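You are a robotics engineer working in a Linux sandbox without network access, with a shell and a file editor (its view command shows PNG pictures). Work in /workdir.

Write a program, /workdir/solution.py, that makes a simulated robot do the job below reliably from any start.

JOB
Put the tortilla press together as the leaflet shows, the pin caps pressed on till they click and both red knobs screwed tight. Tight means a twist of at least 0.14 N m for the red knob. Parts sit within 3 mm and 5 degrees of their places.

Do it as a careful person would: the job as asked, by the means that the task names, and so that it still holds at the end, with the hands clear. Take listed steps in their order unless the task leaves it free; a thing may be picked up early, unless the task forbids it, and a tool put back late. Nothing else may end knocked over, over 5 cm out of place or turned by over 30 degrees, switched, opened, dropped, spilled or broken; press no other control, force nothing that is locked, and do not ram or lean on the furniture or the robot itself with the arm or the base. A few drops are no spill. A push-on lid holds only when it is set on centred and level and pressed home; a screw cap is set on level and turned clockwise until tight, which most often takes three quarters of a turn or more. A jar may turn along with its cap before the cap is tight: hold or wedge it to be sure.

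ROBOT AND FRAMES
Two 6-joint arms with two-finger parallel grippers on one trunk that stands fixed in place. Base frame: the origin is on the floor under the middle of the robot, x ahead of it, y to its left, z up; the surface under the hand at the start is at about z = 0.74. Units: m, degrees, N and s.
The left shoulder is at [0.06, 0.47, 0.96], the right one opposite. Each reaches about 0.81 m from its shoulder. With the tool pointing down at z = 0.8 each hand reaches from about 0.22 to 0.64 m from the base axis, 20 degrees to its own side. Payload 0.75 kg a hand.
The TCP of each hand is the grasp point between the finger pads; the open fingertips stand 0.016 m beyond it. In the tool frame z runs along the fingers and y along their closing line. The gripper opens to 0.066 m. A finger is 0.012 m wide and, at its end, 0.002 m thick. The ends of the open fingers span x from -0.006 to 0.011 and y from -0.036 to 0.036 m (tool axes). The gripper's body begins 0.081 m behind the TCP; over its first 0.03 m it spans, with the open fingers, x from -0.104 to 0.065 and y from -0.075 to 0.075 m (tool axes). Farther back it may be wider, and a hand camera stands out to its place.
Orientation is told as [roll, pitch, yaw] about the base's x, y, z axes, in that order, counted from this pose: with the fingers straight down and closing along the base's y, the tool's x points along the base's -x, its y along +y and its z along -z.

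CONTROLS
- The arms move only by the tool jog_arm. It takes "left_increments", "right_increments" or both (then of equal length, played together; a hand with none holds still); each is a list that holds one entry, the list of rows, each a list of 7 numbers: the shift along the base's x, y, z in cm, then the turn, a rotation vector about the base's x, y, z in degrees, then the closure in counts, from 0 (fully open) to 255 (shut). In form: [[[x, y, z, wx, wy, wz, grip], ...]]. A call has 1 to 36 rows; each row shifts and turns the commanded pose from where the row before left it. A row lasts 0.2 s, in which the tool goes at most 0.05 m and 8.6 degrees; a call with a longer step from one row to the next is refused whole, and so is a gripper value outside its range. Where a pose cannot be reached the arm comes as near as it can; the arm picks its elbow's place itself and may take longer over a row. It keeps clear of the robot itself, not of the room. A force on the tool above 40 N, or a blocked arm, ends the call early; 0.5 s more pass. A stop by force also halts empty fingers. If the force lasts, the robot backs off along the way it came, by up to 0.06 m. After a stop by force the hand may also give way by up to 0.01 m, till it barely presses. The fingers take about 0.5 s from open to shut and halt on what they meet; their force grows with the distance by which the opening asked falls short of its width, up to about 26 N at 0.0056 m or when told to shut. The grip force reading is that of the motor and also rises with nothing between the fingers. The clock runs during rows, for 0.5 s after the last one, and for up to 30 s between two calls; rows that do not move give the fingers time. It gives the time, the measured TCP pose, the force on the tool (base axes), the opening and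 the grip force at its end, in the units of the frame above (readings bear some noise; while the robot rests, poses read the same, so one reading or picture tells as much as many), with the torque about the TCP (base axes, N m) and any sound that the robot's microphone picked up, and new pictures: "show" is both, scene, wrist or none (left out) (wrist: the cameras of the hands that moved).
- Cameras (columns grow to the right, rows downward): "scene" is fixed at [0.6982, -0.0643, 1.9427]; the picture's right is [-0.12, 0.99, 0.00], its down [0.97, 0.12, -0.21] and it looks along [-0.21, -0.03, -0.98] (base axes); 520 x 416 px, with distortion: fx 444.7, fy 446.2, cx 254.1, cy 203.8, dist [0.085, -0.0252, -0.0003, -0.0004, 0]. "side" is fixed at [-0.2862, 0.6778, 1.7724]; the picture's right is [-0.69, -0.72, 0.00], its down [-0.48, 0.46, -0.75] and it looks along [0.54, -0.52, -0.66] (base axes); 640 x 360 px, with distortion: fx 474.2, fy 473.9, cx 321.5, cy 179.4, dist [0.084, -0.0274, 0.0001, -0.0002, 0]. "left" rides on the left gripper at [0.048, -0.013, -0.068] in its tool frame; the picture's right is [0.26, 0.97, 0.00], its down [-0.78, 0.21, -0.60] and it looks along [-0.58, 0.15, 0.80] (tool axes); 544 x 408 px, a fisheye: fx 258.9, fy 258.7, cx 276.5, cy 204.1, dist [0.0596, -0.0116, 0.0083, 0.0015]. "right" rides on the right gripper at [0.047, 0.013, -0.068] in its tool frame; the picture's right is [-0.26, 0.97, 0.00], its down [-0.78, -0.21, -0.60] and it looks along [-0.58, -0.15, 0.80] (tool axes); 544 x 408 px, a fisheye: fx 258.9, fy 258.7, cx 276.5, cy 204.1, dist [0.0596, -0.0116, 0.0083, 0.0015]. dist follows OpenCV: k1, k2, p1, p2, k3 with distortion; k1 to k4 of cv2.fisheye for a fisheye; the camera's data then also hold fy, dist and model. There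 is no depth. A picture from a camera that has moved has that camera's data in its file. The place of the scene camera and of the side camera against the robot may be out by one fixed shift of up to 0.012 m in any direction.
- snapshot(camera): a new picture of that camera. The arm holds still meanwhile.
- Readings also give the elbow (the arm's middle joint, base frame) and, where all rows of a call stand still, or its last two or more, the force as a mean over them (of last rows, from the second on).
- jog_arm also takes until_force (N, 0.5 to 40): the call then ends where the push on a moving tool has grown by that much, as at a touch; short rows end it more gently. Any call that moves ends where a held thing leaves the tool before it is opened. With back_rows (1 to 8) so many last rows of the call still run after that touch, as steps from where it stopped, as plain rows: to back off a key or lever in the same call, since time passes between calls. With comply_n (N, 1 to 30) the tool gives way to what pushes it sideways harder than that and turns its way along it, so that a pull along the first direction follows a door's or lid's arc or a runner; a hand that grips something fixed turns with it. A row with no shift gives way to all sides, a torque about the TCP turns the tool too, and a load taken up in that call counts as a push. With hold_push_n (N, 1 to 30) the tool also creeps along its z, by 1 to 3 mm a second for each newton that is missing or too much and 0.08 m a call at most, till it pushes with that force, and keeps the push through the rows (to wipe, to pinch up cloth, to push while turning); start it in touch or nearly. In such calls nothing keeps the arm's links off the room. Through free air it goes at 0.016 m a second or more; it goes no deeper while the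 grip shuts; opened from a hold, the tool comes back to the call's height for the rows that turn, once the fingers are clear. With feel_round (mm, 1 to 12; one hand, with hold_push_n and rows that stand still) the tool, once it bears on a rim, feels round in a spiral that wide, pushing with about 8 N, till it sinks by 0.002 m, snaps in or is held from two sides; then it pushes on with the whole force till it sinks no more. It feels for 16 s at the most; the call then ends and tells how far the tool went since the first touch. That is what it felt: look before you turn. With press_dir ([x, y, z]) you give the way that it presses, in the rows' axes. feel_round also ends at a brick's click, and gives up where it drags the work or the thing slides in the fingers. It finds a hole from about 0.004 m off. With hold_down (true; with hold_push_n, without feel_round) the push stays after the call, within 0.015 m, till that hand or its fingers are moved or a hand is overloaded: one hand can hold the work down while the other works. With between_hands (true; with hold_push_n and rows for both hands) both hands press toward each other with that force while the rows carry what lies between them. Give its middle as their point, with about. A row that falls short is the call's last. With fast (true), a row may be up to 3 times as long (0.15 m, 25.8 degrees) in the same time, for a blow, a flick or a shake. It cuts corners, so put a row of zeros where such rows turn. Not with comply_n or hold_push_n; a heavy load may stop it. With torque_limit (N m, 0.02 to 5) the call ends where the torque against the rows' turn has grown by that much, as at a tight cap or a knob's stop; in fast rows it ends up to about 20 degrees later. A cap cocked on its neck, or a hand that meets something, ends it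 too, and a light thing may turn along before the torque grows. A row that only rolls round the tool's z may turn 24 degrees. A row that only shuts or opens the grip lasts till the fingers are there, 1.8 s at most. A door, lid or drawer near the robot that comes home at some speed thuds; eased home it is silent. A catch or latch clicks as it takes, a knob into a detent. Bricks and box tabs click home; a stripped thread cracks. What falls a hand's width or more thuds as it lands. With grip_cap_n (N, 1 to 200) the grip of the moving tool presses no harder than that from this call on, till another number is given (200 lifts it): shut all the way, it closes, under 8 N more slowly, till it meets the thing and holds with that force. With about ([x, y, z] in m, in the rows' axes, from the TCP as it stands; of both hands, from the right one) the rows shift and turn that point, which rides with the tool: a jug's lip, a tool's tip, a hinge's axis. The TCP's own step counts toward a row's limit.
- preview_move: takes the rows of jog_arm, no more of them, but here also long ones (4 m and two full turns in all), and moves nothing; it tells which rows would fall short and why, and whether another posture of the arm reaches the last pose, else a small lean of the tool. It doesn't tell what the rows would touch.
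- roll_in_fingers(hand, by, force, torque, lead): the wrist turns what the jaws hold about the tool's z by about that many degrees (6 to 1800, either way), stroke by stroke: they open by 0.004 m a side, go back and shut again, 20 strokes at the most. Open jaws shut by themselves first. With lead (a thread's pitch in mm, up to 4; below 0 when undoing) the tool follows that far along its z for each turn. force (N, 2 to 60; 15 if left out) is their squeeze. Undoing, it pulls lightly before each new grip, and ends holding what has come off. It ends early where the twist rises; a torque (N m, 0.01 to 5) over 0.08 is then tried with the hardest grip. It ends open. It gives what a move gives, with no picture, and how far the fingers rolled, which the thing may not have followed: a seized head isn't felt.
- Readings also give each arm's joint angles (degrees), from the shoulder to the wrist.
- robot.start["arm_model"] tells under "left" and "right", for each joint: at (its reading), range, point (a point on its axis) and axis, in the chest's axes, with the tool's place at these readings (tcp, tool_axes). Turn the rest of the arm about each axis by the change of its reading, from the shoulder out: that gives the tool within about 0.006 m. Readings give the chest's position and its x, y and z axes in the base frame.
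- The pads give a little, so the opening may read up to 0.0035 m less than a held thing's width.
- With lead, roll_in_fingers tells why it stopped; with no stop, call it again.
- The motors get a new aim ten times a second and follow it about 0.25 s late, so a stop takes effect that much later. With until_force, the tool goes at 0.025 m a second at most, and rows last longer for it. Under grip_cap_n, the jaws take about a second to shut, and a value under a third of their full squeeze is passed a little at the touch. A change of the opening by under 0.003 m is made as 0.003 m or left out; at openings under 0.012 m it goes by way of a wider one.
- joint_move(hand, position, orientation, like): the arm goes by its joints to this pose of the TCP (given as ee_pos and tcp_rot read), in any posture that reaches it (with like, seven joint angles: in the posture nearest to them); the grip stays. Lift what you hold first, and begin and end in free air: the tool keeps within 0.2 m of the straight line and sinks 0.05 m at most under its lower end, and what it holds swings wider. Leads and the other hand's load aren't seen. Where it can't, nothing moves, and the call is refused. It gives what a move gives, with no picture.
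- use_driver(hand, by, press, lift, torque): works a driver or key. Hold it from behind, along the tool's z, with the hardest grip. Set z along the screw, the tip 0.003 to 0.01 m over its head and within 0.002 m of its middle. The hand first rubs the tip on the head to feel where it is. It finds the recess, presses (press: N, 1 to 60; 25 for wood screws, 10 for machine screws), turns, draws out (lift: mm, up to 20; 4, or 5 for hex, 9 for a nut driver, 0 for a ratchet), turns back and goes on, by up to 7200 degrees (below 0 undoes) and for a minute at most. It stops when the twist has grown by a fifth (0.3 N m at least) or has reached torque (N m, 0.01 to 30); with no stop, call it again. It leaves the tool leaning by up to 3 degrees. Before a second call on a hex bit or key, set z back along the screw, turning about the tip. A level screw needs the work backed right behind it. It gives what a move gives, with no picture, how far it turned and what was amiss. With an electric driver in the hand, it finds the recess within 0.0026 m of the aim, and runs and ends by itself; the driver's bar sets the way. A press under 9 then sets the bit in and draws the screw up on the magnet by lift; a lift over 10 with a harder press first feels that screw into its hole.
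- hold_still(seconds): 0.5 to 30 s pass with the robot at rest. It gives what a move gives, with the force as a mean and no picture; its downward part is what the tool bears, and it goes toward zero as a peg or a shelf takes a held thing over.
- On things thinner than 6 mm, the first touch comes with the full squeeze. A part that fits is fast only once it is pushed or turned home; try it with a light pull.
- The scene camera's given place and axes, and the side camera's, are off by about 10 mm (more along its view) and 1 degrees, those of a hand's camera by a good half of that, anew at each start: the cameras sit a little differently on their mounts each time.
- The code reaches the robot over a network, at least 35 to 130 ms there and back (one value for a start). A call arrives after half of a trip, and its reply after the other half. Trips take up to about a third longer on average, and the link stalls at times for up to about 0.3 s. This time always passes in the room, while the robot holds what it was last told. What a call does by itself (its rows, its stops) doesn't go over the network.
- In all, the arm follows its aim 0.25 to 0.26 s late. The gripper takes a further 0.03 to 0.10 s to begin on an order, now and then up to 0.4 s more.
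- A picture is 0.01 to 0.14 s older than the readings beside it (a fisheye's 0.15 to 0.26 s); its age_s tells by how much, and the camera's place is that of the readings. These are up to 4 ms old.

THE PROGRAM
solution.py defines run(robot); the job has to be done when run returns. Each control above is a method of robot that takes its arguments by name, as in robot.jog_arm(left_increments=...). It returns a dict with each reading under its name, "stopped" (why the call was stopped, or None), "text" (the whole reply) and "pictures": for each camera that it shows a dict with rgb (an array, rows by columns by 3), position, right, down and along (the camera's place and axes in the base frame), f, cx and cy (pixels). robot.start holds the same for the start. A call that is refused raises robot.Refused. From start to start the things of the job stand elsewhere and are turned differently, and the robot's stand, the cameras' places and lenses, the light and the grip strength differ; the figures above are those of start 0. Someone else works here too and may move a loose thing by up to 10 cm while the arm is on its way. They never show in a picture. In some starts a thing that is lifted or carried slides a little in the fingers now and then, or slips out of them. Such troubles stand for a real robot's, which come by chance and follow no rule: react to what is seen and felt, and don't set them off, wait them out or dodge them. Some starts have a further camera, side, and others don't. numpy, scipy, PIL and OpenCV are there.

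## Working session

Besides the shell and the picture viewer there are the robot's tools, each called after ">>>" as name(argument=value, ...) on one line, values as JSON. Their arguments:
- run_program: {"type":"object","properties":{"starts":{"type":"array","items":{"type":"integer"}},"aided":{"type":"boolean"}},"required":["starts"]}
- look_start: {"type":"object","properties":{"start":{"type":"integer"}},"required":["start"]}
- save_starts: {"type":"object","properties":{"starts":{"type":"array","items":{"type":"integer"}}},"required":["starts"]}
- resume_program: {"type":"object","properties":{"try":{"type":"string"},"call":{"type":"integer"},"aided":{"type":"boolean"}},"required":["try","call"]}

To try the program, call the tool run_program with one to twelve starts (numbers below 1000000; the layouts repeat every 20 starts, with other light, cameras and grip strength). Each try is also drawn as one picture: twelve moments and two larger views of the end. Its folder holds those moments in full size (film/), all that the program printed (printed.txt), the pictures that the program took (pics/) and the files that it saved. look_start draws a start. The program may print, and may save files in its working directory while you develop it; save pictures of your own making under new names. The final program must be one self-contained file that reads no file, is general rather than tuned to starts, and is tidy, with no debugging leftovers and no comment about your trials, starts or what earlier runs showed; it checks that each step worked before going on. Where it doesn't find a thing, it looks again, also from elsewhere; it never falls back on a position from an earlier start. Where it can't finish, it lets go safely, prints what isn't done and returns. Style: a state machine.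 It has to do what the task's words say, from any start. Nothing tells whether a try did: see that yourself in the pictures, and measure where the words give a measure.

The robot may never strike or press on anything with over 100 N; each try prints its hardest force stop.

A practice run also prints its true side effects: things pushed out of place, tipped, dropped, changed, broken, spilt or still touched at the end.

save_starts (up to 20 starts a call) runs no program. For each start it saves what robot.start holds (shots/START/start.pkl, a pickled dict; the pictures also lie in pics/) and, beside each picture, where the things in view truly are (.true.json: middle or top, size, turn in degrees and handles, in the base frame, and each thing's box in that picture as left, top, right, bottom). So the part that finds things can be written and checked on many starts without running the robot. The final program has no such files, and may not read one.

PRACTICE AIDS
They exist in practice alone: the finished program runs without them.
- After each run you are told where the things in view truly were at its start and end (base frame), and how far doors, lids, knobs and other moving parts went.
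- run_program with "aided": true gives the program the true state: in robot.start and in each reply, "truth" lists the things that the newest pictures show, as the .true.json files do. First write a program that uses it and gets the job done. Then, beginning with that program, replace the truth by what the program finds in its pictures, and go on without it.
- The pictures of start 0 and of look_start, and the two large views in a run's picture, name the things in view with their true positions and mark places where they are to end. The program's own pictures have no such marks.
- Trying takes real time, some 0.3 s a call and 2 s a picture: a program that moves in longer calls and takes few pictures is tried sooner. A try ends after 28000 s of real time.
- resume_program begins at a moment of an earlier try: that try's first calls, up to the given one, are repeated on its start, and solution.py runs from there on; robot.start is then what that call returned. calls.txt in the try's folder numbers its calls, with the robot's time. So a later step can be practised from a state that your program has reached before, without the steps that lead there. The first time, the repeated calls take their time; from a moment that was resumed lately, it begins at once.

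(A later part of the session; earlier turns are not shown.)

```bash
cd /workdir && cat src/d_world.py src/c_vision.py
```

```text
# ---------------------------------------------------------------- what is where

def sigmas(mm, degrees):
    return np.r_[np.broadcast_to(mm, 3) / 1000, np.radians(np.broadcast_to(degrees, 3))]


def cross_matrix(v):
    return np.array([[0, -v[2], v[1]], [v[2], 0, -v[0]], [-v[1], v[0], 0]])


SIDES = ("left", "right")
STATES = 6 * 26
JOINT_OFFSETS = np.radians([1.0, 0.6, 0.7, 2.8, 2.0, 3.0])
HAND_PLAY = sigmas(0.5, 0.2)
TABLE_PLAY = sigmas((5, 5, 0.05), (0.05, 0.05, 5))


class Node:
    """A frame with an uncertain pose in its parent's frame; it owns six states of the filter."""

    def __init__(self, slot, parent, local):
        self.states, self.parent, self.local = slice(6 * slot, 6 * slot + 6), parent, local

    def pose(self):
        return self.parent.pose() @ self.local if self.parent else self.local

    def correct(self, local, change):
        self.local = nudged(local, change)

    def jacobian(self, point):
        J = self.parent.jacobian(point) if self.parent else np.zeros((6, STATES))
        R = self.parent.pose()[:3, :3] if self.parent else np.eye(3)
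        lever = cross_matrix(self.pose()[:3, 3] - point)
        J[:, self.states] = np.block([[R, lever @ R], [np.zeros((3, 3)), R]])
        return J


class Flange(Node):
    """The tool where the joint readings and their unknown offsets put it."""

    def __init__(self, slot, chain):
        super().__init__(slot, None, np.zeros(6))
        self.chain, self.q, self.cached = chain, None, None

    def read(self, q):
        self.q, self.cached = q, None

    def pose(self):
        if self.cached is None:
            self.cached = self.chain.pose(self.q + self.local)
        return self.cached

    def correct(self, local, change):
        self.local, self.cached = local + change, None

    def jacobian(self, point):
        J = np.zeros((6, STATES))
        J[:, self.states] = self.chain.jacobian(self.q + self.local, point)
        return J


class Part(Node):
    def __init__(self, slot, kind):
        super().__init__(slot, None, np.eye(4))
        self.kind, self.shape, self.known = kind, SHAPES[kind], False
        self.doubt, self.certainty, self.play = 0, 0.0, TABLE_PLAY


class World:
    """One Kalman filter over the arms' offsets, the cameras' places and the parts' poses."""

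    KINDS = ("leaflet", "base", "plate", "lever", "rest", "tall", "tall", "short", "short",
             "pin", "pin", "knob", "knob", "cap", "cap")

    def __init__(self, start):
        self.rng = np.random.default_rng(0)
        self.P = np.zeros((STATES, STATES))
        slots = itertools.count()
        chest = np.array(start["chest position"])
        self.chains = {s: Chain(start["arm_model"][s], chest) for s in SIDES}
        self.flanges = {s: Flange(next(slots), self.chains[s]) for s in SIDES}
        self.hands = {s: Node(next(slots), self.flanges[s], np.eye(4)) for s in SIDES}
        self.state, self.tones, self.cameras = None, {}, {}
        self.set_state(self.read_state(start))
        for name, data in start["pictures"].items():
            axes = Rotation.from_matrix(np.c_[data["right"], data["down"], data["along"]])
            given = frame(data["position"], axes.as_matrix())
            if name in SIDES:
                given = inv(self.flanges[name].pose()) @ given
            self.cameras[name] = Node(next(slots), self.hands.get(name), given)
        self.parts = [Part(next(slots), kind) for kind in self.KINDS]
        self.nodes = [*self.flanges.values(), *self.hands.values(), *self.cameras.values(), *self.parts]
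        self.doubt_calibration()

    def of_kind(self, kind):
        return [p for p in self.parts if p.kind == kind]

    def read_state(self, reply):
        state = {}
        for s in SIDES:
            R = Rotation.from_euler("xyz", reply[s + "_tcp_rot"], degrees=True).as_matrix() @ TOOL_DOWN
            state[s] = (self.chains[s].read(reply[s + "_joint angles"], frame(reply[s + "_ee_pos"], R)),
                        reply[s + "_opening"])
        return state

    def set_state(self, state):
        """Take over joint readings. The farther an arm has moved, the less is known of its hand's play."""
        for s in SIDES:
            moved = np.abs(state[s][0] - self.state[s][0]).max() if self.state else 1.0
            kept, hand = math.exp(-moved / 0.25), self.hands[s]
            self.flanges[s].read(state[s][0])
            hand.local = nudged(np.eye(4), kept * twist_to(np.eye(4), hand.local))
            self.P[hand.states] *= kept
            self.P[:, hand.states] *= kept
            self.loosen(hand, HAND_PLAY * math.sqrt(1 - kept ** 2))
        self.state = state

    def save(self):
        return self.P.copy(), [node.local for node in self.nodes]

    def restore(self, saved):
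        self.P = saved[0].copy()
        for node, local in zip(self.nodes, saved[1]):
            node.correct(local, np.zeros(6))

    def loosen(self, node, sigma):
        """Add uncertainty: six standard deviations, or a covariance."""
        self.P[node.states, node.states] += np.diag(sigma ** 2) if sigma.ndim == 1 else sigma

    def reset(self, node, sigma):
        self.P[node.states] = self.P[:, node.states] = 0
        self.loosen(node, sigma)

    def put(self, part, parent, local, sigma, play=TABLE_PLAY):
        """Give a part a pose in its parent's frame; `play` is how it could shift there unnoticed."""
        part.parent, part.local, part.known, part.doubt, part.play = parent, local, True, 0, play
        self.reset(part, sigma)

    def doubt_calibration(self):
        for s in SIDES:
            self.reset(self.flanges[s], JOINT_OFFSETS)
        for name, camera in self.cameras.items():
            R = camera.local[:3, :3]
            shift, tilt = ((4, 4, 9), 0.7) if name in SIDES else ((12, 12, 20), 1.2)
            axes = np.kron(np.eye(2), R) * sigmas(shift, tilt)
            self.reset(camera, axes @ axes.T)

    def picture(self, camera, data):
        picture = Picture(camera, data, self.state, self.tones.get(camera))
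        picture.develop()
        self.tones[camera] = picture.tone
        return picture

    def posture(self, side):
        return self.flanges[side].q + self.flanges[side].local

    def arm_shapes(self, side):
        hand, half = self.hands[side].pose(), self.state[side][1] / 2
        chain, q = self.chains[side], self.posture(side)
        links = ((chain.shoulder, q[1] + chain.bend), (chain.links(q)[1], q[1] + q[2]))
        return ([(PALM, hand)] + [(f, hand @ frame(Y * half * s)) for f, s in zip(FINGERS, (1, -1))]
                + [(LINK, frame(at, spin(2, q[0]) @ spin(1, pitch))) for at, pitch in links])

    def scene_from(self, camera, without=()):
        """All known shapes with their poses in a camera's frame."""
        view = inv(self.cameras[camera].pose())
        things = [(p.shape, p.pose()) for p in self.parts if p.known and p not in without]
        for side in SIDES:
            things += self.arm_shapes(side)[side == camera:]
        return [(shape, view @ T) for shape, T in things]

    def relation(self, camera, part):
        """A part's pose in a camera's frame, and how it changes with the states."""
        eye, T = self.cameras[camera].pose(), part.pose()
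        J = part.jacobian(T[:3, 3]) - self.cameras[camera].jacobian(T[:3, 3])
        return inv(eye) @ T, np.kron(np.eye(2), eye[:3, :3].T) @ J

    def measure(self, picture, part):
        C, A = self.relation(picture.camera, part)
        if not picture.shows(picture.project(apply(C, part.shape.skin))).any():
            return None
        far = norm(apply(C, part.shape.bound[:3]))
        floor = np.diag(sigmas(0.1 + 0.8 * far, 0.1) ** 2)
        cover = A @ self.P @ A.T + floor
        fit = fit_shape(picture, part.shape, C, cover, self.scene_from(picture.camera, [part]), self.rng)
        if fit is None:
            return None
        found, edges = fit
        soften = np.linalg.inv(np.eye(6) + edges.H @ floor)
        edges.H, edges.g, edges.pose = soften @ edges.H, soften @ edges.g, found
        pull = edges.H @ twist_to(C, found) + edges.g
        shift = cover @ np.linalg.solve(np.eye(6) + edges.H @ cover, pull)
        edges.surprise = math.sqrt(max(shift @ np.linalg.solve(cover, shift), 0))
        return edges

    def absorb(self, camera, part, edges):
        """Iterated Kalman update with one fitted pose."""
        before, change = [n.local for n in self.nodes], np.zeros(STATES)
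        for _ in range(4):
            C, A = self.relation(camera, part)
            gain = self.P @ A.T @ np.linalg.inv(np.eye(6) + edges.H @ A @ self.P @ A.T)
            step = gain @ (edges.H @ (twist_to(C, edges.pose) + A @ change) + edges.g) - change
            change += step
            for node, local in zip(self.nodes, before):
                node.correct(local, change[node.states])
            if np.abs(step).max() < 0.004:
                break
        self.P -= gain @ edges.H @ A @ self.P
        self.P = (self.P + self.P.T) / 2

    def check_direction(self, picture, part):
        """Gather what the holes and studs tell about which end is which; turn the part round if it is wrong."""
        flip = frame(R=turn(Z, 180))
        C, scene = self.relation(picture.camera, part)[0], self.scene_from(picture.camera, [part])
        part.certainty += mark_contrast(picture, part.shape, C, scene)
        part.certainty -= mark_contrast(picture, part.shape, C @ flip, scene)
        if part.certainty < 0:
            part.local, part.certainty = part.local @ flip, -part.certainty

    def bare_share(self, picture, part):
        """How much of the place where a part should show is bare cloth."""
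        C, shape = self.relation(picture.camera, part)[0], part.shape
        points, middle = apply(C, shape.skin), apply(C, shape.bound[:3])
        facing = -np.sum(unit(points) * unit(shape.skin_area @ C[:3, :3].T), 1) > 0.4
        points += unit(middle - points) * min(2 * norm(middle) / picture.focal[0], 0.006)
        uv = picture.project(points)
        use = facing & picture.shows(uv)
        use[use] = cast_all(self.scene_from(picture.camera, [part]), unit(points[use]))[0] > norm(points[use], axis=1)
        return float(sample(picture.maps[CLOTH], uv[None, use]).mean()) if use.sum() > 0.3 * facing.sum() + 2 else 0.0

    def track(self, picture, part):
        """Fit a part where it is expected; if that doesn't suit, allow for its having shifted."""
        edges = self.measure(picture, part)
        if edges and edges.support >= 20 and (edges.quality < 0.65 or edges.surprise > 4.5):
            firm = self.P.copy()
            self.loosen(part, part.play)
            again = self.measure(picture, part)
            if again and again.support >= 20 and again.quality > max(0.7, edges.quality + (0.15 if edges.surprise < 4.5 else -0.05)):
                note("shifted", part.kind, picture.camera, "%.2f %.1f -> %.2f %.1f" % (edges.quality, edges.surprise, again.quality, again.surprise), twist_to(self.relation(picture.camera, part)[0], again.pose) * np.r_[[1000] * 3, [57.3] * 3])  #D
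                return again
            self.P = firm
        return edges

    def observe(self, picture, parts, trust=False):
        """Fit these parts in a picture and learn from the good fits. Returns the fits by part."""
        fits = {}
        for part in parts:
            edges = (self.measure if trust else self.track)(picture, part) if part.known else None
            if edges:
                fits[part] = edges
                edges.taken = edges.quality > 0.55 and edges.support >= 10 and edges.surprise < 6
                if edges.taken:
                    self.absorb(picture.camera, part, edges)
                    part.doubt = 0
                    if part.kind in ("lever", "cap") and part.parent is None:
                        self.check_direction(picture, part)
                elif not trust and self.bare_share(picture, part) > 0.3:
                    part.doubt += 2
                elif not trust and edges.support >= 25 and edges.quality < 0.3:
                    part.doubt += 1
        return fits


# ---------------------------------------------------------------- pictures

def ramp(value, low, high):
    return np.clip((value - low) / (high - low), 0, 1)


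def sample(image, uv):
    uv = uv.astype(np.float32)
    return cv2.remap(image, uv[..., 0], uv[..., 1], cv2.INTER_LINEAR, borderMode=cv2.BORDER_CONSTANT)


class Picture:
    """One camera picture with the robot's state at that time. Colours are judged against the tablecloth's."""

    def __init__(self, camera, data, state, tone=None):
        self.camera, self.state = camera, state
        self.focal, self.centre = np.float32([[data["f"], data["fy"]], [data["cx"], data["cy"]]])
        self.dist, self.fisheye = data["dist"], data["model"] == "fisheye"
        self.raw = data["rgb"]
        self.size = np.array(self.raw.shape[1::-1])
        self.tone, self.maps = tone, None

    def develop(self):
        """Work out the smoothed picture and how much each pixel looks like each colour."""
        if self.maps:
            return
        rgb = cv2.GaussianBlur(self.raw.astype(np.float32), (0, 0), 0.65)
        log = np.log(rgb + 6)
        red, yellow = log[..., 0] - log[..., 1], log[..., 1] - log[..., 2]
        if self.tone is None:
            cloth = (red < 0.02) & (yellow < 0.1) & (rgb[..., 1] > 70)
        else:
            cloth = (np.abs(red - self.tone[0]) < 0.07) & (np.abs(yellow - self.tone[1]) < 0.09) & (rgb[..., 1] > 70)
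        if cloth.sum() > (50 if self.tone is None else 8000):
            self.tone = [float(np.median(v[cloth])) for v in (red, yellow, rgb[..., 1])]
        self.tone = self.tone or [-0.15, -0.08, 170.0]
        red, yellow, light = red - self.tone[0], yellow - self.tone[1], rgb.max(2) / self.tone[2]
        lit = ramp(light, 0.07, 0.14)
        scarlet = ramp(red - 0.8 * np.maximum(yellow - 0.2, 0), 0.6, 0.85) * lit
        green = ramp(yellow - 2 * red, 0.35, 0.6) * ramp(-red, -0.06, 0.06) * lit
        warmth = red + 0.3 * np.minimum(yellow, red) - 0.14 * ramp(-light, -0.45, -0.25)
        wood = ramp(warmth, 0.24, 0.37) * (1 - ramp(red, 0.9, 1.1)) * lit
        paper = ramp(red, 0.09, 0.15) * ramp(-red, -0.34, -0.27) * ramp(-yellow, -0.33, -0.26) * ramp(light, 0.55, 0.7)
        cloth = ramp(-red, -0.2, -0.1) * (1 - green) * ramp(light, 0.25, 0.4)
        self.maps = [wood, scarlet, green, paper, np.ones_like(wood), cloth]
        self.rgb = rgb * (170 / self.tone[2])
        dim = 0.45 * ramp(-light, -0.3, -0.2)
        glossy = [np.maximum(m, cv2.dilate(m, np.ones((9, 9))) * (1 - cloth) * 0.7) for m in (scarlet, green)]
        self.insides = [np.maximum(m, dim * (1 - cloth)) for m in (wood, *glossy)] + self.maps[PAPER:]
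        self.valid = np.zeros_like(wood)
        self.valid[2:-2, 2:-2] = 1
        if self.fisheye:
            rows, columns = np.indices(wood.shape)
            self.valid *= np.hypot(columns - self.centre[0], rows - self.centre[1]) < 0.525 * self.size[0]

    def shelve(self):
        self.maps = self.insides = self.rgb = self.valid = None

    def project(self, points):
        """Pixels of points given in the camera's frame."""
        x, y, z = points[..., 0], points[..., 1], points[..., 2]
        k, r = self.dist, np.hypot(x, y) + 1e-9
        if self.fisheye:
            t = np.minimum(np.arctan2(r, z), 1.7)
            s = t * t
            gain = t * (1 + s * (k[0] + s * (k[1] + s * (k[2] + s * k[3])))) / r
        else:
            t = np.minimum(r / np.maximum(z, 1e-3), 1.2)
            gain = t * (1 + t * t * (k[0] + t * t * k[1])) / r
        return points[..., :2] * gain[..., None] * self.focal + self.centre

    def shows(self, uv):
        inside = np.all((uv > 2) & (uv < self.size - 3), -1)
        return inside & (norm(uv - self.centre, axis=-1) < 0.52 * self.size[0]) if self.fisheye else inside

    def silhouette(self, shape, C):
        mask = np.zeros(self.raw.shape[:2], np.uint8)
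        for piece in shape.pieces:
            if len(piece) < 40:
                piece = np.vstack([(piece[:, None] * w + piece * (1 - w)).reshape(-1, 3) for w in (0.25, 0.5)])
            uv = self.project(apply(C, piece)).astype(np.float32)
            if not np.all(np.abs(uv - self.size / 2) < self.size * 0.62, 1).any():
                continue
            cv2.fillConvexPoly(mask, np.round(cv2.convexHull(uv) * 8).astype(np.int32), 1, shift=3)
        return mask


def cast_all(scene, rays):
    """Distance to the first of the (shape, pose) pairs that each ray from the camera meets, and its index."""
    best, who = np.full(len(rays), np.inf), np.full(len(rays), -1)
    for k, (shape, C) in enumerate(scene):
        to = apply(C, shape.bound[:3])
        near = np.flatnonzero(to @ to - np.maximum(rays @ to, 0) ** 2 < shape.bound[3] ** 2)
        if len(near):
            t = shape.cast(-C[:3, 3] @ C[:3, :3], rays[near] @ C[:3, :3])
            closer = t < best[near]
            best[near[closer]], who[near[closer]] = t[closer], k
    return best, who


class Edges:
    """The edges of a shape that should show in a picture, each with the brightness steps found across it."""

    def __init__(self, picture, shape, C, others, spacing=3.0, limit=450):
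        self.picture, self.shape = picture, shape
        origin = -C[:3, 3] @ C[:3, :3]
        sight = shape.P - origin
        far = norm(sight, axis=1)
        sight /= far[:, None]
        a, b = np.sum(sight * shape.A, 1), np.sum(sight * shape.B, 1)
        rim = (a < 0) != (b < 0)
        length = picture.focal[0] * shape.step / far * np.sqrt(np.maximum(1 - np.sum(sight * shape.T, 1) ** 2, 0))
        use = (rim | ((np.maximum(a, b) < -0.12) & ~shape.smooth)) & (shape.rank < length / spacing)
        use[use] = picture.shows(picture.project(apply(C, shape.P[use])))
        use = np.flatnonzero(use)
        use = np.sort(use[np.argsort(shape.rank[use] / length[use])[:2 * limit]])
        out = unit(shape.A[use] + shape.B[use])
        along = np.where(shape.smooth[use, None], unit(np.cross(out, sight[use])), shape.T[use])
        side = unit(np.cross(along, sight[use]))
        side *= np.where(np.sum(side * out, 1) < 0, -1, 1)[:, None]
        points, side = apply(C, shape.P[use]), side @ C[:3, :3].T
        pixel = far[use, None] / picture.focal[0]
        clear = shape.cast(origin, unit(shape.P[use] + 2e-4 * out - origin)) > far[use] - 5e-4
        scene = [(shape, C)] + others
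        outer, behind = cast_all(scene, unit(points + 1.5 * pixel * side))
        inner = cast_all(others, unit(points - 1.5 * pixel * side))[0]
        keep = clear & (inner > far[use] - 0.001) & ((outer > far[use] - 0.002) | (behind == 0))
        keep &= np.cumsum(keep) * 0.618034 % 1 < limit / max(keep.sum(), 1)
        alike = np.array([s.material == shape.material for s, _ in scene] + [False])
        self.index, self.side = use[keep], side[keep]
        self.points, self.rim = shape.P[self.index], rim[self.index]
        self.colour, self.mark = shape.colour[self.index], shape.mark[self.index]
        self.free = self.rim & (behind[keep] < 0) & ~self.mark
        self.strong = self.rim & ~self.mark & (~alike[behind[keep]] | (self.colour != WOOD) & (behind[keep] > 0))
        self.along = along[keep] @ C[:3, :3].T
        self.count = len(self.index)

    def linearise(self, C):
        points = apply(C, self.points)
        uv = self.picture.project(points)
        slope = np.stack([(self.picture.project(points + 1e-6 * e) - uv) * 1e6 for e in np.eye(3)], 2)
        tangent = unit(np.einsum("nij,nj->ni", slope, self.along))
        normal = np.c_[-tangent[:, 1], tangent[:, 0]]
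        normal *= np.where(np.einsum("ni,nij,nj->n", normal, slope, self.side) < 0, -1, 1)[:, None]
        push = np.einsum("ni,nij->nj", normal, slope)
        self.uv, self.normal, self.tangent = uv, normal, tangent
        self.J = np.c_[push, np.cross(points - C[:3, 3], push)]

    def scan(self, reach, keep=4):
        """Find the likeliest steps within `reach` pixels to either side of each edge point."""
        picture = self.picture
        step = 0.5 if reach < 12 else 1.0
        offsets = np.arange(-math.ceil(reach) - 4, math.ceil(reach) + 4.01, step)
        grid = self.uv[:, None] + offsets[None, :, None] * self.normal[:, None]
        rgb = sum(sample(picture.rgb, grid + k * self.tangent[:, None]) for k in (-1.2, 0, 1.2)) / 3
        own = np.zeros(grid.shape[:2], np.float32)
        for colour in np.unique(self.colour):
            own[self.colour == colour] = sample(picture.insides[colour], grid[self.colour == colour])
        cloth, valid = sample(picture.maps[CLOTH], grid), sample(picture.valid, grid)
        one = round(1 / step)

        def at(values, shift):
            return values[:, 3 * one + shift:values.shape[1] - 3 * one + shift]

        def change(shift):
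            after, before = at(rgb, shift + one), at(rgb, shift - one)
            return norm(after - before, axis=2), after + before

        (left, _), (rise, level), (right, _) = change(-1), change(0), change(1)
        contrast = rise / np.sqrt(ramp(level.mean(2), -20, 240))
        inside = np.maximum(at(own, -2 * one), at(own, -3 * one))
        plausible = np.where(self.mark[:, None], 1, 0.1 + 0.9 * np.where(self.rim[:, None], inside,
                                                                         np.maximum(inside, at(own, 2 * one))))
        outside = np.maximum(at(cloth, 2 * one), at(cloth, 3 * one))
        weight = np.where(self.free[:, None], 0.45 + 0.55 * outside, np.where(self.strong, 0.8, 0.5)[:, None])
        weight = weight * plausible * ramp(contrast, 5, 24) * (rise >= np.maximum(left, right)) * (at(valid, 0) > 0.99)
        best = np.argsort(-weight, axis=1)[:, :keep]
        left, rise, right, self.weight = (np.take_along_axis(v, best, 1) for v in (left, rise, right, weight))
        shift = np.clip((left - right) / np.minimum(left - 2 * rise + right, -1e-6) / 2, -0.5, 0.5)
        self.offset = offsets[best + 3 * one] + shift * step
        middle = len(offsets) // 2
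        self.seen = valid[:, middle] > 0.99
        self.lit = 0.2 + 0.8 * ramp(rgb[:, middle - 3 * one:middle + 3 * one].max((1, 2)), 55, 100)

    def search(self, cover, reach, rng):
        """The twist within the given covariance that lays the edges on the most steps."""
        root = np.linalg.cholesky(cover + 1e-14 * np.eye(6))
        thin = slice(None, None, 1 + self.count // 160)
        G, offset, weight = self.J[thin] @ root, self.offset[thin], self.weight[thin]
        values, axes = np.linalg.eigh(G.T @ G / len(G))
        tries, blur = rng.normal(size=(1200, 6)) * 1.3, max(reach / 5, 0.8)
        tries[0] = 0
        while True:
            bins = np.arange(-reach - blur, reach + 1.5 * blur, blur / 2)
            table = (weight[:, None] * np.exp(-0.5 * ((bins[:, None] - offset[:, None]) / blur) ** 2)).max(2)
            table[:, [0, -1]] = 0
            cells = np.clip(np.rint((tries @ G.T - bins[0]) / (blur / 2)), 0, len(bins) - 1).astype(int)
            score = table[np.arange(len(G)), cells].mean(1) - 0.004 * np.sum(tries * tries, 1)
            elite = tries[np.argsort(-score)[:12]]
            if blur < 0.85:
                return root @ elite[0]
            scale = np.minimum(0.6 * blur / np.sqrt(np.maximum(values, 1e-9)), 0.7)
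            tries = np.vstack([elite, np.repeat(elite, 50, 0) + (rng.normal(size=(600, 6)) * scale) @ axes.T])
            blur = max(blur * 0.65, 0.8)

    def settle(self, start, cover, before):
        """Robust least squares from the twist `start`; `before` is how far the pose has left its prior already."""
        prior, d = np.linalg.inv(cover + 1e-14 * np.eye(6)), start
        J = np.c_[self.J, self.rim]
        for width in (1.6, 1.2, 1.0, 0.9):
            miss = self.offset - (self.J @ d)[:, None]
            fit = self.weight / (1 + (miss / width) ** 2) ** 2
            pick = np.argmax(fit, 1)[:, None]
            self.miss, w, self.found = (np.take_along_axis(v, pick, 1)[:, 0] for v in (miss, fit, self.weight))
            w = w * 5 / max(1, w.sum() / 40)
            H, g = J.T @ (w[:, None] * J), J.T @ (w * self.miss)
            swell = H[:6, 6] / (H[6, 6] + 1 / 0.25 ** 2)
            H, g = H[:6, :6] - np.outer(swell, H[6, :6]), g[:6] - swell * g[6]
            move = np.linalg.solve(H + prior, g - prior @ (before + d))
            d, g = d + move, g - H @ move
        self.H, self.g = H, g
        self.good = (np.abs(self.miss) < 1.1) * ramp(self.found, 0.1, 0.4)
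        judged = self.strong & self.seen
        self.support = float(np.maximum(self.good, self.lit)[judged].sum())
        self.quality = float(self.good[judged].sum() / max(self.support, 1))
        self.score = float(np.sum((self.good - 0.5) * self.seen * np.where(self.strong, 1, 0.5)))
        return d


def fit_shape(picture, shape, C, cover, others, rng):
    """Fit a shape's pose C in the camera's frame, known within `cover`. Returns the pose and its edges, or None."""
    start, edges = C, None
    for attempt in range(4):
        edges = Edges(picture, shape, C, others)
        if edges.strong.sum() < 8:
            return None
        edges.linearise(C)
        scatter = math.sqrt(np.percentile(np.einsum("ni,ij,nj->n", edges.J, cover, edges.J), 85))
        reach = min(3 * scatter + 1.5, 70) if attempt == 0 else min(3 * scatter + 1.5, 2.5 + 0.25 * moved)
        edges.scan(reach, 4 if reach < 15 else 7)
        shrink = min(1.0, reach / (3 * scatter)) ** 2
        guess = edges.search(cover * shrink, reach, rng) if reach > 3 else np.zeros(6)
        d = edges.settle(guess, cover, twist_to(start, C))
        C, moved = nudged(C, d), np.percentile(np.abs(edges.J @ d), 90)
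        if moved < 2.5:
            break
    return C, edges


def mark_contrast(picture, shape, C, scene):
    """How clearly the shape's holes look dark and its studs grey, summed over those in view."""
    total = 0.0
    marks = [(centre, normal, 2.8, 9.0, True) for centre, normal, _, _ in shape.holes]
    marks += [(np.append(v.mean(0)[:2], v[:, 2].min() + 0.002) * 1000, Z, 1.0, 8.0, False)
              for v, colour in zip(shape.pieces, shape.colours) if colour == OTHER]
    for centre, normal, inner, outer, hole in marks:
        ring = unit(lathe([(0, 1)], int(np.argmax(np.abs(normal))), sides=8))
        points = apply(C, (centre + np.vstack([ring * inner, ring * outer])) / 1000)
        far, uv = norm(points, axis=1), picture.project(points)
        facing = -unit(points[0]) @ C[:3, :3] @ normal
        pixels = picture.focal[0] * (0.007 * facing if hole else 0.004) / far[0]
        if pixels > 2 and picture.shows(uv).all() and (cast_all(scene, unit(points))[0] > far - 0.003).all():
            rgb = sample(picture.rgb, uv[None])[0] + 10
            value = rgb.max(1) if hole else rgb[:, 0] / rgb[:, 2]
            total += min(pixels / 5, 1) * (1 - value[:8].mean() / np.median(value[8:]))
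    return total
```

```bash
cd /workdir && cat src/e_search.py && cat ed.py nt.sh && ./nt.sh 018_start16 305 366 | cut -c1-220 | head -90
```

```text
# ---------------------------------------------------------------- finding parts

def lying(height, axis, degrees):
    return frame((0, 0, height / 1000), turn(axis, degrees))


RESTS = {kind: [np.eye(4)] for kind in SHAPES}
RESTS["cap"] = [lying(11, X, 0), lying(9, Y, 90), lying(9, Y, -90)]
RESTS["pin"] = [lying(10.6, Y, 3.8)]
RESTS["knob"] += [lying(14, Y, 105), lying(36, Y, 180)]
RESTS["lever"] += [lying(15, X, 90), lying(15, X, -90)]
for name in ("tall", "short"):
    RESTS[name] += [lying(10, X, 90), lying(15, Y, 90)]
PIN_PLACES = [frame((-0.046, y, 0.021)) for y in (0.028, -0.028)]
TABLE_AREA = (0.18, 0.9, -0.62, 0.6)
TABLE_TOP = Shape([(block((x, y, -1), (x + 195, y + 230, 0)), OTHER)
                   for x in range(160, 930, 195) for y in range(-630, 700, 230)])


class View:
    """What speaks for and against a part of each colour at each pixel, leaving out what is explained already."""

    def __init__(self, world, picture):
        world.set_state(picture.state)
        self.picture, self.eye = picture, world.cameras[picture.camera].pose()
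        self.known = picture.valid * self.cover(TABLE_TOP, frame(Z * TABLE))
        for side in SIDES:
            for shape, T in world.arm_shapes(side):
                if side != picture.camera or shape in FINGERS:
                    self.known *= 1 - self.cover(shape, T)
        maps = picture.maps
        self.against = np.maximum.reduce([maps[CLOTH]] + [0.5 * m for m in maps[:OTHER]])
        self.claims = [m.copy() for m in maps[:OTHER]]
        for part in world.parts:
            if part.known:
                self.explain(part.shape, part.pose())

    def cover(self, shape, T):
        return cv2.dilate(self.picture.silhouette(shape, inv(self.eye) @ T), np.ones((5, 5)))

    def explain(self, shape, T):
        free = 1 - self.cover(shape, T)
        self.against = self.against * free
        for colour in range(OTHER) if PAPER in shape.colours else {WOOD, *shape.colours} - {OTHER}:
            self.claims[colour] *= free

    def votes(self, colour):
        claim = self.claims[colour]
        return (claim - self.against * (1 - claim)) * self.known


def evidence(views, shape, rest, spots, count=None):
    """For each (x, y, z, yaw): the area that the shape would explain in all views, less what speaks against it,
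    the area that is judged at all, and the area that it would cover."""
    spin_z = spin(2, spots[:, 3]).astype(np.float32).swapaxes(1, 2)
    points = apply(rest, shape.skin[:count]).astype(np.float32) @ spin_z + spots[:, None, :3].astype(np.float32)
    areas = (shape.skin_area[:count] @ rest[:3, :3].T).astype(np.float32) @ spin_z
    colours, total = shape.skin_colour[:count], np.zeros((3, len(spots)))
    for view in views:
        eye = view.eye.astype(np.float32)
        sight = points - eye[:3, 3]
        facing = np.maximum(-np.einsum("nmk,nmk->nm", areas, sight), 0) / np.sqrt(np.einsum("nmk,nmk->nm", sight, sight))
        uv = view.picture.project(sight @ eye[:3, :3])
        for colour in set(colours) - {OTHER}:
            mine = colours == colour
            votes = sample(view.maps[colour], uv[:, mine])
            total[0] += np.sum(votes * facing[:, mine], 1)
            total[1] += np.sum(np.abs(votes) * facing[:, mine], 1)
        total[2] += facing.sum(1) / len(views)
    return total


def search(views, shape, rests, area, floor, rng):
    """The pose of a shape at rest within (x0, x1, y0, y1) that explains the most: (pose, score, purity, views)."""
    for view in views:
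        view.maps = {c: view.votes(c) for c in set(shape.colours) - {OTHER}}
    size = min(max(shape.bound[3] / 8, 0.005), 0.015)
    grid = np.stack(np.meshgrid(np.arange(*area[:2], size), np.arange(*area[2:], size)), -1)
    best, colour = (None, 0.0, 0.0, 0.0), shape.colours[0]
    for rest in rests:
        middle = apply(rest, np.median(shape.skin[shape.skin_colour == colour], 0))
        rest = shifted(rest, -middle * (1, 1, 0))
        seeds = np.dstack([grid, floor(grid) + middle[2]])
        votes = sum(sample(v.maps[colour], v.picture.project(apply(inv(v.eye), seeds))) for v in views)
        seeds = seeds[votes > min(0.6, 0.4 * votes.max() + 0.1)] - Z * middle[2]
        if not len(seeds):
            continue
        turns = int(np.clip(9000 / len(seeds), 3, 24))
        spots = np.c_[np.repeat(seeds, turns, 0), spread(turns * len(seeds)) * 2 * math.pi][rng.permutation(turns * len(seeds))[:12000]]
        spots = spots[np.argsort(-evidence(views, shape, rest, spots, 24)[0])[:60]]
        spots = np.vstack([spots + (0, 0, 0, k * math.pi / 2) for k in range(4)])
        for scale in (1.0, 0.6, 0.35, 0.2, 0.0):
            score, judged, covered = evidence(views, shape, rest, spots)
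            top = np.argsort(-score)[:16]
            if scale:
                noise = rng.normal(size=(240, 4)) * (size, size, 0, min(0.5, 2 * size / shape.bound[3])) * scale
                spots = np.vstack([spots[top], np.repeat(spots[top], 15, 0) + noise])
        k = top[0]
        if score[k] > best[1]:
            best = (frame(spots[k, :3], spin(2, spots[k, 3])) @ rest, score[k], score[k] / judged[k], judged[k] / covered[k])
    return best


class Finder:
    """Finds parts in a set of pictures and enters them in the world."""

    TURNS = {"plate": (0, 90, 180, 270), "tall": (0, 45, 90, 135), "short": (0, 45, 90, 135), "cap": (0, 90, 180, 270)}

    def __init__(self, world, pictures):
        self.world, self.pictures, self.now = world, pictures, world.state
        for picture in pictures:
            picture.develop()
        self.renew()

    def renew(self):
        self.views = [View(self.world, p) for p in self.pictures]
        self.world.set_state(self.now)

    def each_picture(self):
        for picture in self.pictures:
            self.world.set_state(picture.state)
            yield picture
        self.world.set_state(self.now)

    def floor(self, xy, below):
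        """Height of what a loose part would rest on: the table, or one of the broad parts below."""
        height = np.full(xy.shape[:-1], TABLE)
        for part in below:
            T, (centre, half) = part.pose(), part.shape.boxes[0]
            over = np.all(np.abs((xy - T[:2, 3]) @ T[:2, :2]) < (0.13 if part.kind == "base" else half[0], half[1]), -1)
            height = np.where(over, np.maximum(height, T[2, 3] + centre[2] + half[2]), height)
        return height

    def candidate(self, kind, area=TABLE_AREA, fallen=False):
        below = [p for p in self.world.parts if fallen and p.known and p.kind in ("base", "plate")]
        T, score, purity, seen = search(self.views, SHAPES[kind], RESTS[kind][:None if fallen else 1], area,
                                        lambda xy: self.floor(xy, below), self.world.rng)
        note("candidate", kind, None if T is None else T[:3, 3], "%.4f %.2f %.2f" % (score, purity, seen))  #D
        return (T, score) if purity > (0.4 if kind in ("cap", "knob") else 0.6) and seen > 0.45 else (None, 0.0)

    def judge(self, part, T):
        """How well the part's edges, and its holes and studs, would agree with all the pictures at the pose T."""
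        world, total = self.world, np.zeros(2)
        turning = float(np.clip(0.5 / part.shape.bound[3], 3, 10))
        world.put(part, None, T, sigmas((3, 3, 0.4), (0.3, 0.3, 0.01 if part.kind == "knob" else turning)))
        for picture in self.each_picture():
            edges = world.measure(picture, part)
            if edges:
                total += edges.score, mark_contrast(picture, part.shape, edges.pose, world.scene_from(picture.camera, [part]))
        part.known = False
        return total

    def enter(self, parts, T):
        """Enter whichever of the parts fits best near the pose T, turned the likeliest way."""
        options = []
        for part in parts:
            middle = apply(T, part.shape.bound[:3] * (part.kind != "plate"))
            options += [(part, turned(T, Z, a, middle)) for a in self.TURNS.get(part.kind, (0,))]
        part, T = max(options, key=lambda option: self.judge(*option) @ (1, 40))
        self.judge(part, T)
        part.known, part.certainty = True, 0.0
        self.refine([part])
        for view in self.views:
            view.explain(part.shape, part.pose())
        return part

    def refine(self, parts):
        for picture in self.each_picture():
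            self.world.observe(picture, parts, trust=True)

    def calibrate(self, base):
        """Learn the offsets of the arms and cameras from the base. A false first fit would mislead the later ones,
        so each picture of a camera goes first once, and the order that explains the most edges counts."""
        world = self.world
        for camera in ("scene", *SIDES):
            own, start, results = [p for p in self.pictures if p.camera == camera], world.save(), []
            for first in range(len(own)):
                world.restore(start)
                fits = []
                for picture in own[first:] + own[:first]:
                    world.set_state(picture.state)
                    fits += world.observe(picture, [base], trust=True).values()
                results.append((sum(edges.score for edges in fits if edges.taken), world.save()))
            note("calibrate", camera, [round(r[0]) for r in results])  #D
            world.restore(max(results, key=lambda result: result[0])[1])
        world.set_state(self.now)

    def find(self, kinds, area=TABLE_AREA, fallen=False):
        """Find as many of the missing parts of these look-alike kinds as the pictures show."""
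        while True:
            missing = list({p.kind: p for p in self.world.parts if p.kind in kinds and not p.known}.values())
            T = max([self.candidate(p.kind, area, fallen) for p in missing], key=lambda c: c[1], default=[None])[0]
            if T is None:
                return
            self.enter(missing, T)

    def find_pins_on_rest(self):
        rest = self.world.of_kind("rest")[0]
        for pin in self.world.of_kind("pin"):
            if rest.known and not pin.known:
                places = [rest.pose() @ frame(R=turn(Z, a)) @ place for a in (0, 180) for place in PIN_PLACES]
                for view in self.views:
                    view.maps = {GREEN: view.votes(GREEN), WOOD: np.zeros_like(view.known)}
                spots = np.array([(*T[:3, 3], math.radians(heading(T[:3, 0]))) for T in places])
                score, judged, _ = evidence(self.views, pin.shape, np.eye(4), spots)
                if score.max() > 1e-4 and score.max() > 0.3 * judged[np.argmax(score)]:
                    self.enter([pin], places[np.argmax(score)])

    def find_all(self, area=TABLE_AREA, fallen=False):
        for kinds in ("leaflet", "base", "plate", "lever", "rest", "knob", "pin", "tall short", "knob", "cap"):
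            if kinds == "pin":
                self.find_pins_on_rest()
            self.find(kinds.split(), area, fallen)


def sub(f,a,b,n=1):
    f='/workdir/src/'+f;s=open(f).read(); assert s.count(a)>=1,(f,a); assert n==0 or s.count(a)==1,('many',f,a); open(f,'w').write(s.replace(a,b))
def cut(f,a,b,new):
    """replace from the start of a up to (not including) b"""
    f='/workdir/src/'+f;s=open(f).read();i=s.index(a);j=s.index(b,i+1) if b else len(s);open(f,'w').write(s[:i]+new+s[j:])
#!/bin/bash
# nt.sh run from to [all]
awk -v a=$2 -v b=$3 '{n=substr($1,2)+0; if(n>=a&&n<=b)print}' /workdir/runs/$1/notes.txt | if [ -z "$4" ]; then grep -v "candidate\|look\|settled\|final\|STATE choose"; else grep -v "candidate\|final"; fi | sed 's/np.int64//g;s/array//g;s/  */ /g;s/\[ /[/g' | cut -c1-${W:-150}
[306 459] left plate at [0.2 0.5 0.5] rot [0.1 0.1 0.3] lead [0.3 1.1 0.3]
[307 460] left plate at [0.3 0.6 0.6] rot [0. 0.2 0.4] lead [0.4 1.4 0.2]
[310 471] == STATE fetch
[310 471] carry pin cost 4.8 direct 4.8 ((0), (4)) []
[310 471] carry pin cost 5.2 direct 5.2 ((0), (5)) []
[312 476] shifted base left 0.25 1.7 -> 0.98 4.2 [-19.337 -5.038 -6.082 -0.061 0.345 -0.345]
[312 476] shifted plate left 0.57 3.0 -> 0.79 2.7 [4.342 3.622 6.104 -0.059 -0.269 0.235]
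[314 478] shifted plate left 0.18 2.2 -> 0.78 4.0 [11.67 0.138 -1.227 0.278 -0.186 0.486]
[314 478] shifted rest left 0.44 2.8 -> 0.89 1.5 [-2.265 2.141 3.269 -0.061 -0.066 0.224]
[317 482] gripped pin 20.6 force 25.1
[320 492] watch right 5.6
[322 499] shifted base left 0.35 0.6 -> 0.94 4.3 [4.56 -8.305 -16.893 -0.466 0.347 0.042]
[322 499] shifted plate left 0.82 4.7 -> 0.91 3.2 [3.656 5.491 6.752 0.047 0.051 -0.17 ]
[322 499] shifted rest left 0.51 2.3 -> 0.79 1.5 [-4.088 -3.46 -5.018 -0.054 0.723 -0.428]
[322 499] align pin 0 13.2 [0.437 0.945 -12.373 -1.005 -0.607 -0.556] []
[324 501] shifted plate right 0.26 2.5 -> 0.82 3.6 [-7.807 0.138 -2.664 -0.575 0.252 -0.115]
[324 501] align pin 1 0.7 [0.144 -0.127 0.457 -0.086 0.232 0.01 ] []
[325 502] align pin 0 8.6 [0.257 -4.395 -7.484 -0.173 0.175 0.053] []
[329 506] shifted rest left 0.57 0.6 -> 0.86 0.9 [3.379 0.311 -0.431 0.091 -0.025 -0.044]
[329 506] align pin 1 0.9 [-0.012 -0.007 -0.225 0.19 -0.125 0.222] []
[331 508] feed 1.0 at [-0.7 -87.8 0.4] rot [-0. -0.1 -0.4] lead [-0.1 -87.8 0.4] [364.984 21.169]
[333 510] feed 1.0 at [0. -82.6 0.4] rot [0. -0.1 -0. ] lead [0.1 -82.6 0.4] [365.276 20.727]
[335 512] shifted plate left 0.55 2.4 -> 0.90 2.6 [0.378 0.952 2.734 -0.123 1.27 -0.168]
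[335 512] feed 1.0 at [0. -77.2 0.3] rot [-0.1 -0.2 -0.2] lead [0.4 -77.2 0.1] [364.566 20.854]
[337 514] feed 1.0 at [0.3 -70.1 0.3] rot [0. -0.2 -0.2] lead [0.5 -70.1 0.3] [364.909 20.796]
[339 516] feed 1.0 at [0.2 -63.5 0.3] rot [0.1 -0.1 -0.2] lead [0.6 -63.5 0.5] [365.018 20.798]
[341 518] feed 1.0 at [0.8 -58.2 0. ] rot [0.1 -0.1 0.2] lead [0.5 -58.2 0.2] [365.214 20.753]
[343 520] feed 1.0 at [0.6 -51.5 0.2] rot [0.1 0.1 0.2] lead [0.3 -51.5 0.4] [365.026 20.924]
[345 522] feed 1.0 at [0.1 -44.1 0.3] rot [0.1 0.2 0.1] lead [-0.1 -44.1 0.4] [364.977 21.042]
[347 524] feed 1.0 at [0.5 -35.5 -0.3] rot [0.3 -0.2 0.1] lead [0.3 -35.5 0.2] [365.006 21.207]
[349 526] feed 1.0 at [-0.4 -27.1 0.2] rot [0.2 0.1 0.1] lead [-0.5 -27.1 0.5] [364.767 21.356]
[351 528] feed 1.0 at [0.9 -20.1 -0.2] rot [0.2 0.1 0.2] lead [0.6 -20.1 0.1] [365.168 21.443]
[353 530] feed 1.0 at [0.4 -13.5 -0.3] rot [0.2 0.1 0.1] lead [0.2 -13.5 -0. ] [365.149 21.543]
[355 532] feed 1.0 at [0.9 -6.9 0.3] rot [0. 0. 0.2] lead [0.5 -6.9 0.3] [365.295 21.584]
[357 534] feed 1.0 at [0.6 -0. 0.1] rot [0. -0. 0.5] lead [-0.2 -0. 0.1] [364.858 21.714]
[361 540] left pin at [0.9 -1. 0. ] rot [-0.4 -0. -0. ] lead [0.9 -1. -0.6]
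[364 550] shifted rest scene 0.47 1.5 -> 0.84 1.8 [7.673 5.798 -1.031 0.019 0.249 0.895]
[364 550] == STATE fetch
[364 550] carry lever cost 3.1 direct 3.1 ((0), (6)) []
```

View /workdir/v/leaf.png

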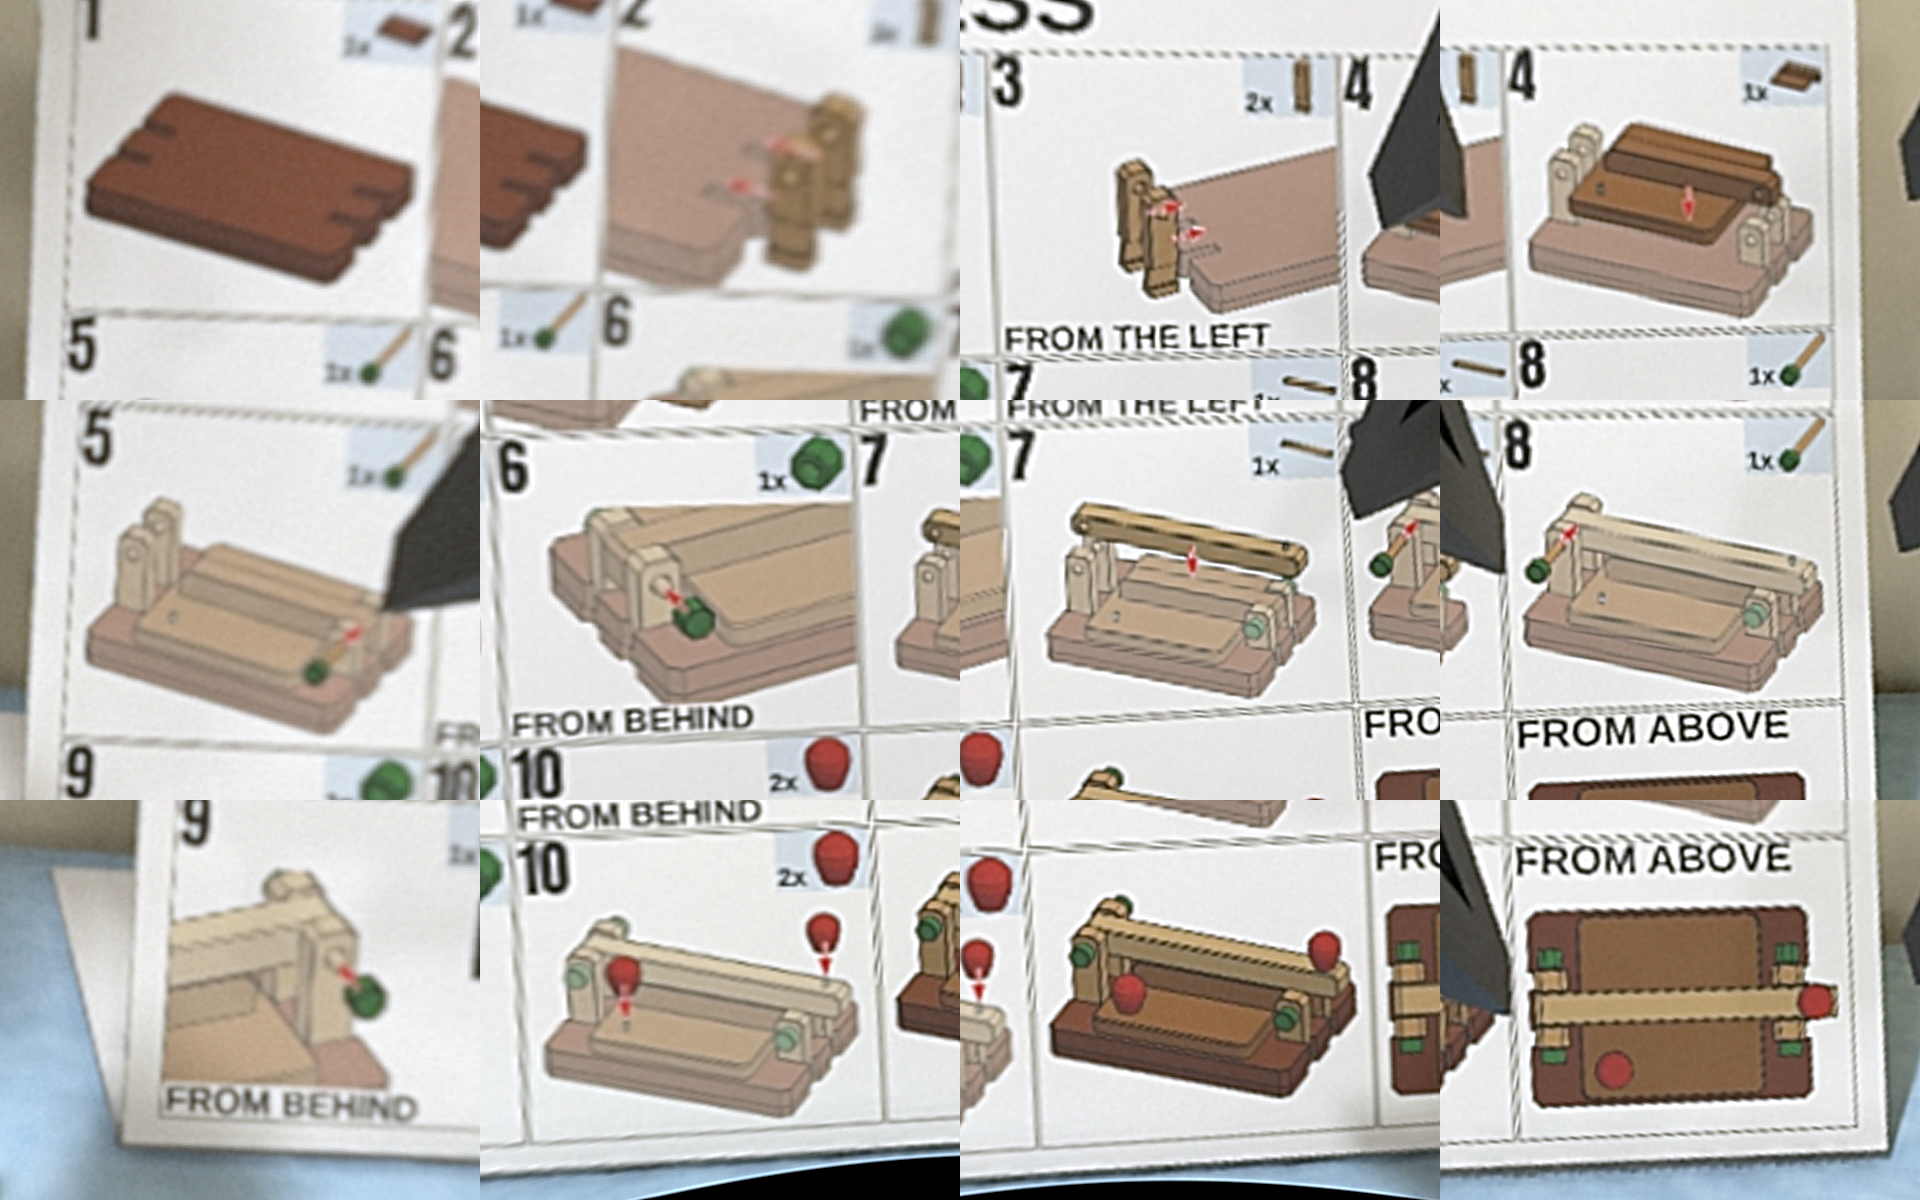

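```bash
cd /workdir && cat ov.py && export OMP_NUM_THREADS=1 && python3 ov.py 018_start16 2 1.4 312l 314l 322l 322r && ./nt.sh 018_start16 310 324 all
```

```text
"""ov.py run cols scale n[l|r|s] ... : refit and draw"""
exec(open('/workdir/dev.py').read())
ims=[];VERB[0]=1
for f in ovfiles(sys.argv[1],sys.argv[4:]):
    W,pic=loadov(f);fits=W.observe(pic,sorted(W.parts[1:],key=lambda p:p.parent in W.hands.values()))
    im=dev_draw(pic,fits,float(sys.argv[3]));cv2.putText(im,os.path.basename(f)[:-4],(5,15),0,0.5,(0,255,255),1);ims.append(im)
tile(ims,int(sys.argv[2]))
shifted base left 0.25 1.7 -> 0.98 4.2 [-19.34  -5.04  -6.08  -0.06   0.35  -0.35]
shifted plate left 0.57 2.9 -> 0.78 2.7 [ 4.08  3.57  6.45 -0.06 -0.27  0.25]
shifted plate left 0.18 2.2 -> 0.78 4.0 [11.67  0.14 -1.23  0.28 -0.19  0.49]
shifted rest left 0.44 2.8 -> 0.89 1.5 [-2.26  2.14  3.26 -0.06 -0.06  0.23]
shifted base left 0.35 0.6 -> 0.94 4.3 [  4.56  -8.3  -16.89  -0.47   0.35   0.04]
shifted plate left 0.82 4.7 -> 0.92 3.2 [ 3.91  5.53  6.74  0.05  0.06 -0.18]
shifted rest left 0.51 2.3 -> 0.79 1.5 [-4.1  -3.45 -5.02 -0.05  0.73 -0.42]
[310 471] look scene 
[310 471] == STATE fetch
[310 471] carry pin cost 4.8 direct 4.8 ((0), (4)) []
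[310 471] carry pin cost 5.2 direct 5.2 ((0), (5)) []
[312 476] shifted base left 0.25 1.7 -> 0.98 4.2 [-19.337 -5.038 -6.082 -0.061 0.345 -0.345]
[312 476] shifted plate left 0.57 3.0 -> 0.79 2.7 [4.342 3.622 6.104 -0.059 -0.269 0.235]
[312 476] look left base:0.98/54/4.2 plate:0.79/78/2.7 rest:0.72/89/2.5 !tall:0.25/26/0.9 !tall:0.37/11/0.2 pin:1.00/81/2.2 pin:0.81/70/1.7 knob:0.93/
[314 478] shifted plate left 0.18 2.2 -> 0.78 4.0 [11.67 0.138 -1.227 0.278 -0.186 0.486]
[314 478] shifted rest left 0.44 2.8 -> 0.89 1.5 [-2.265 2.141 3.269 -0.061 -0.066 0.224]
[314 478] look left !base:0.07/18/1.0 plate:0.78/56/4.0 rest:0.89/63/1.5 !tall:0.11/22/0.9 pin:0.98/91/1.5 pin:0.93/49/2.1 knob:0.96/26/0.8
[315 479] settled left 1 2.0
[316 481] settled left 0 0.9
[317 482] gripped pin 20.6 force 25.1
[320 492] watch right 5.6
[322 499] shifted base left 0.35 0.6 -> 0.94 4.3 [4.56 -8.305 -16.893 -0.466 0.347 0.042]
[322 499] shifted plate left 0.82 4.7 -> 0.91 3.2 [3.656 5.491 6.752 0.047 0.051 -0.17 ]
[322 499] shifted rest left 0.51 2.3 -> 0.79 1.5 [-4.088 -3.46 -5.018 -0.054 0.723 -0.428]
[322 499] look left base:0.94/115/4.3 plate:0.91/88/3.2 !lever:0.51/28/0.5 rest:0.79/55/1.5 cap:1.00/10/1.2 cap:1.00/12/0.1 pin:0.95/53/0.9
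[322 499] look right !base:0.00/34/0.1 !plate:0.23/84/1.4 lever:0.71/22/1.3 !rest:0.00/15/0.1 tall:0.96/27/0.3 tall:0.74/31/0.7 short:0.61/30/2.2 !sho
[322 499] align pin 0 13.2 [0.437 0.945 -12.373 -1.005 -0.607 -0.556] []
[323 500] settled left 0 0.7
[324 501] look left base:0.98/98/0.9 plate:0.85/80/1.4 lever:0.57/25/0.4 rest:0.65/53/2.1 short:0.93/14/0.7 cap:1.00/10/1.1 pin:0.84/51/0.3
[324 501] shifted plate right 0.26 2.5 -> 0.82 3.6 [-7.807 0.138 -2.664 -0.575 0.252 -0.115]
[324 501] look right !base:0.00/39/0.0 plate:0.82/80/3.6 lever:0.71/23/0.5 !rest:0.01/13/0.2 tall:0.97/30/0.3 tall:0.92/25/0.6 !short:0.53/36/0.8 shor
[324 501] align pin 1 0.7 [0.144 -0.127 0.457 -0.086 0.232 0.01 ] []
```

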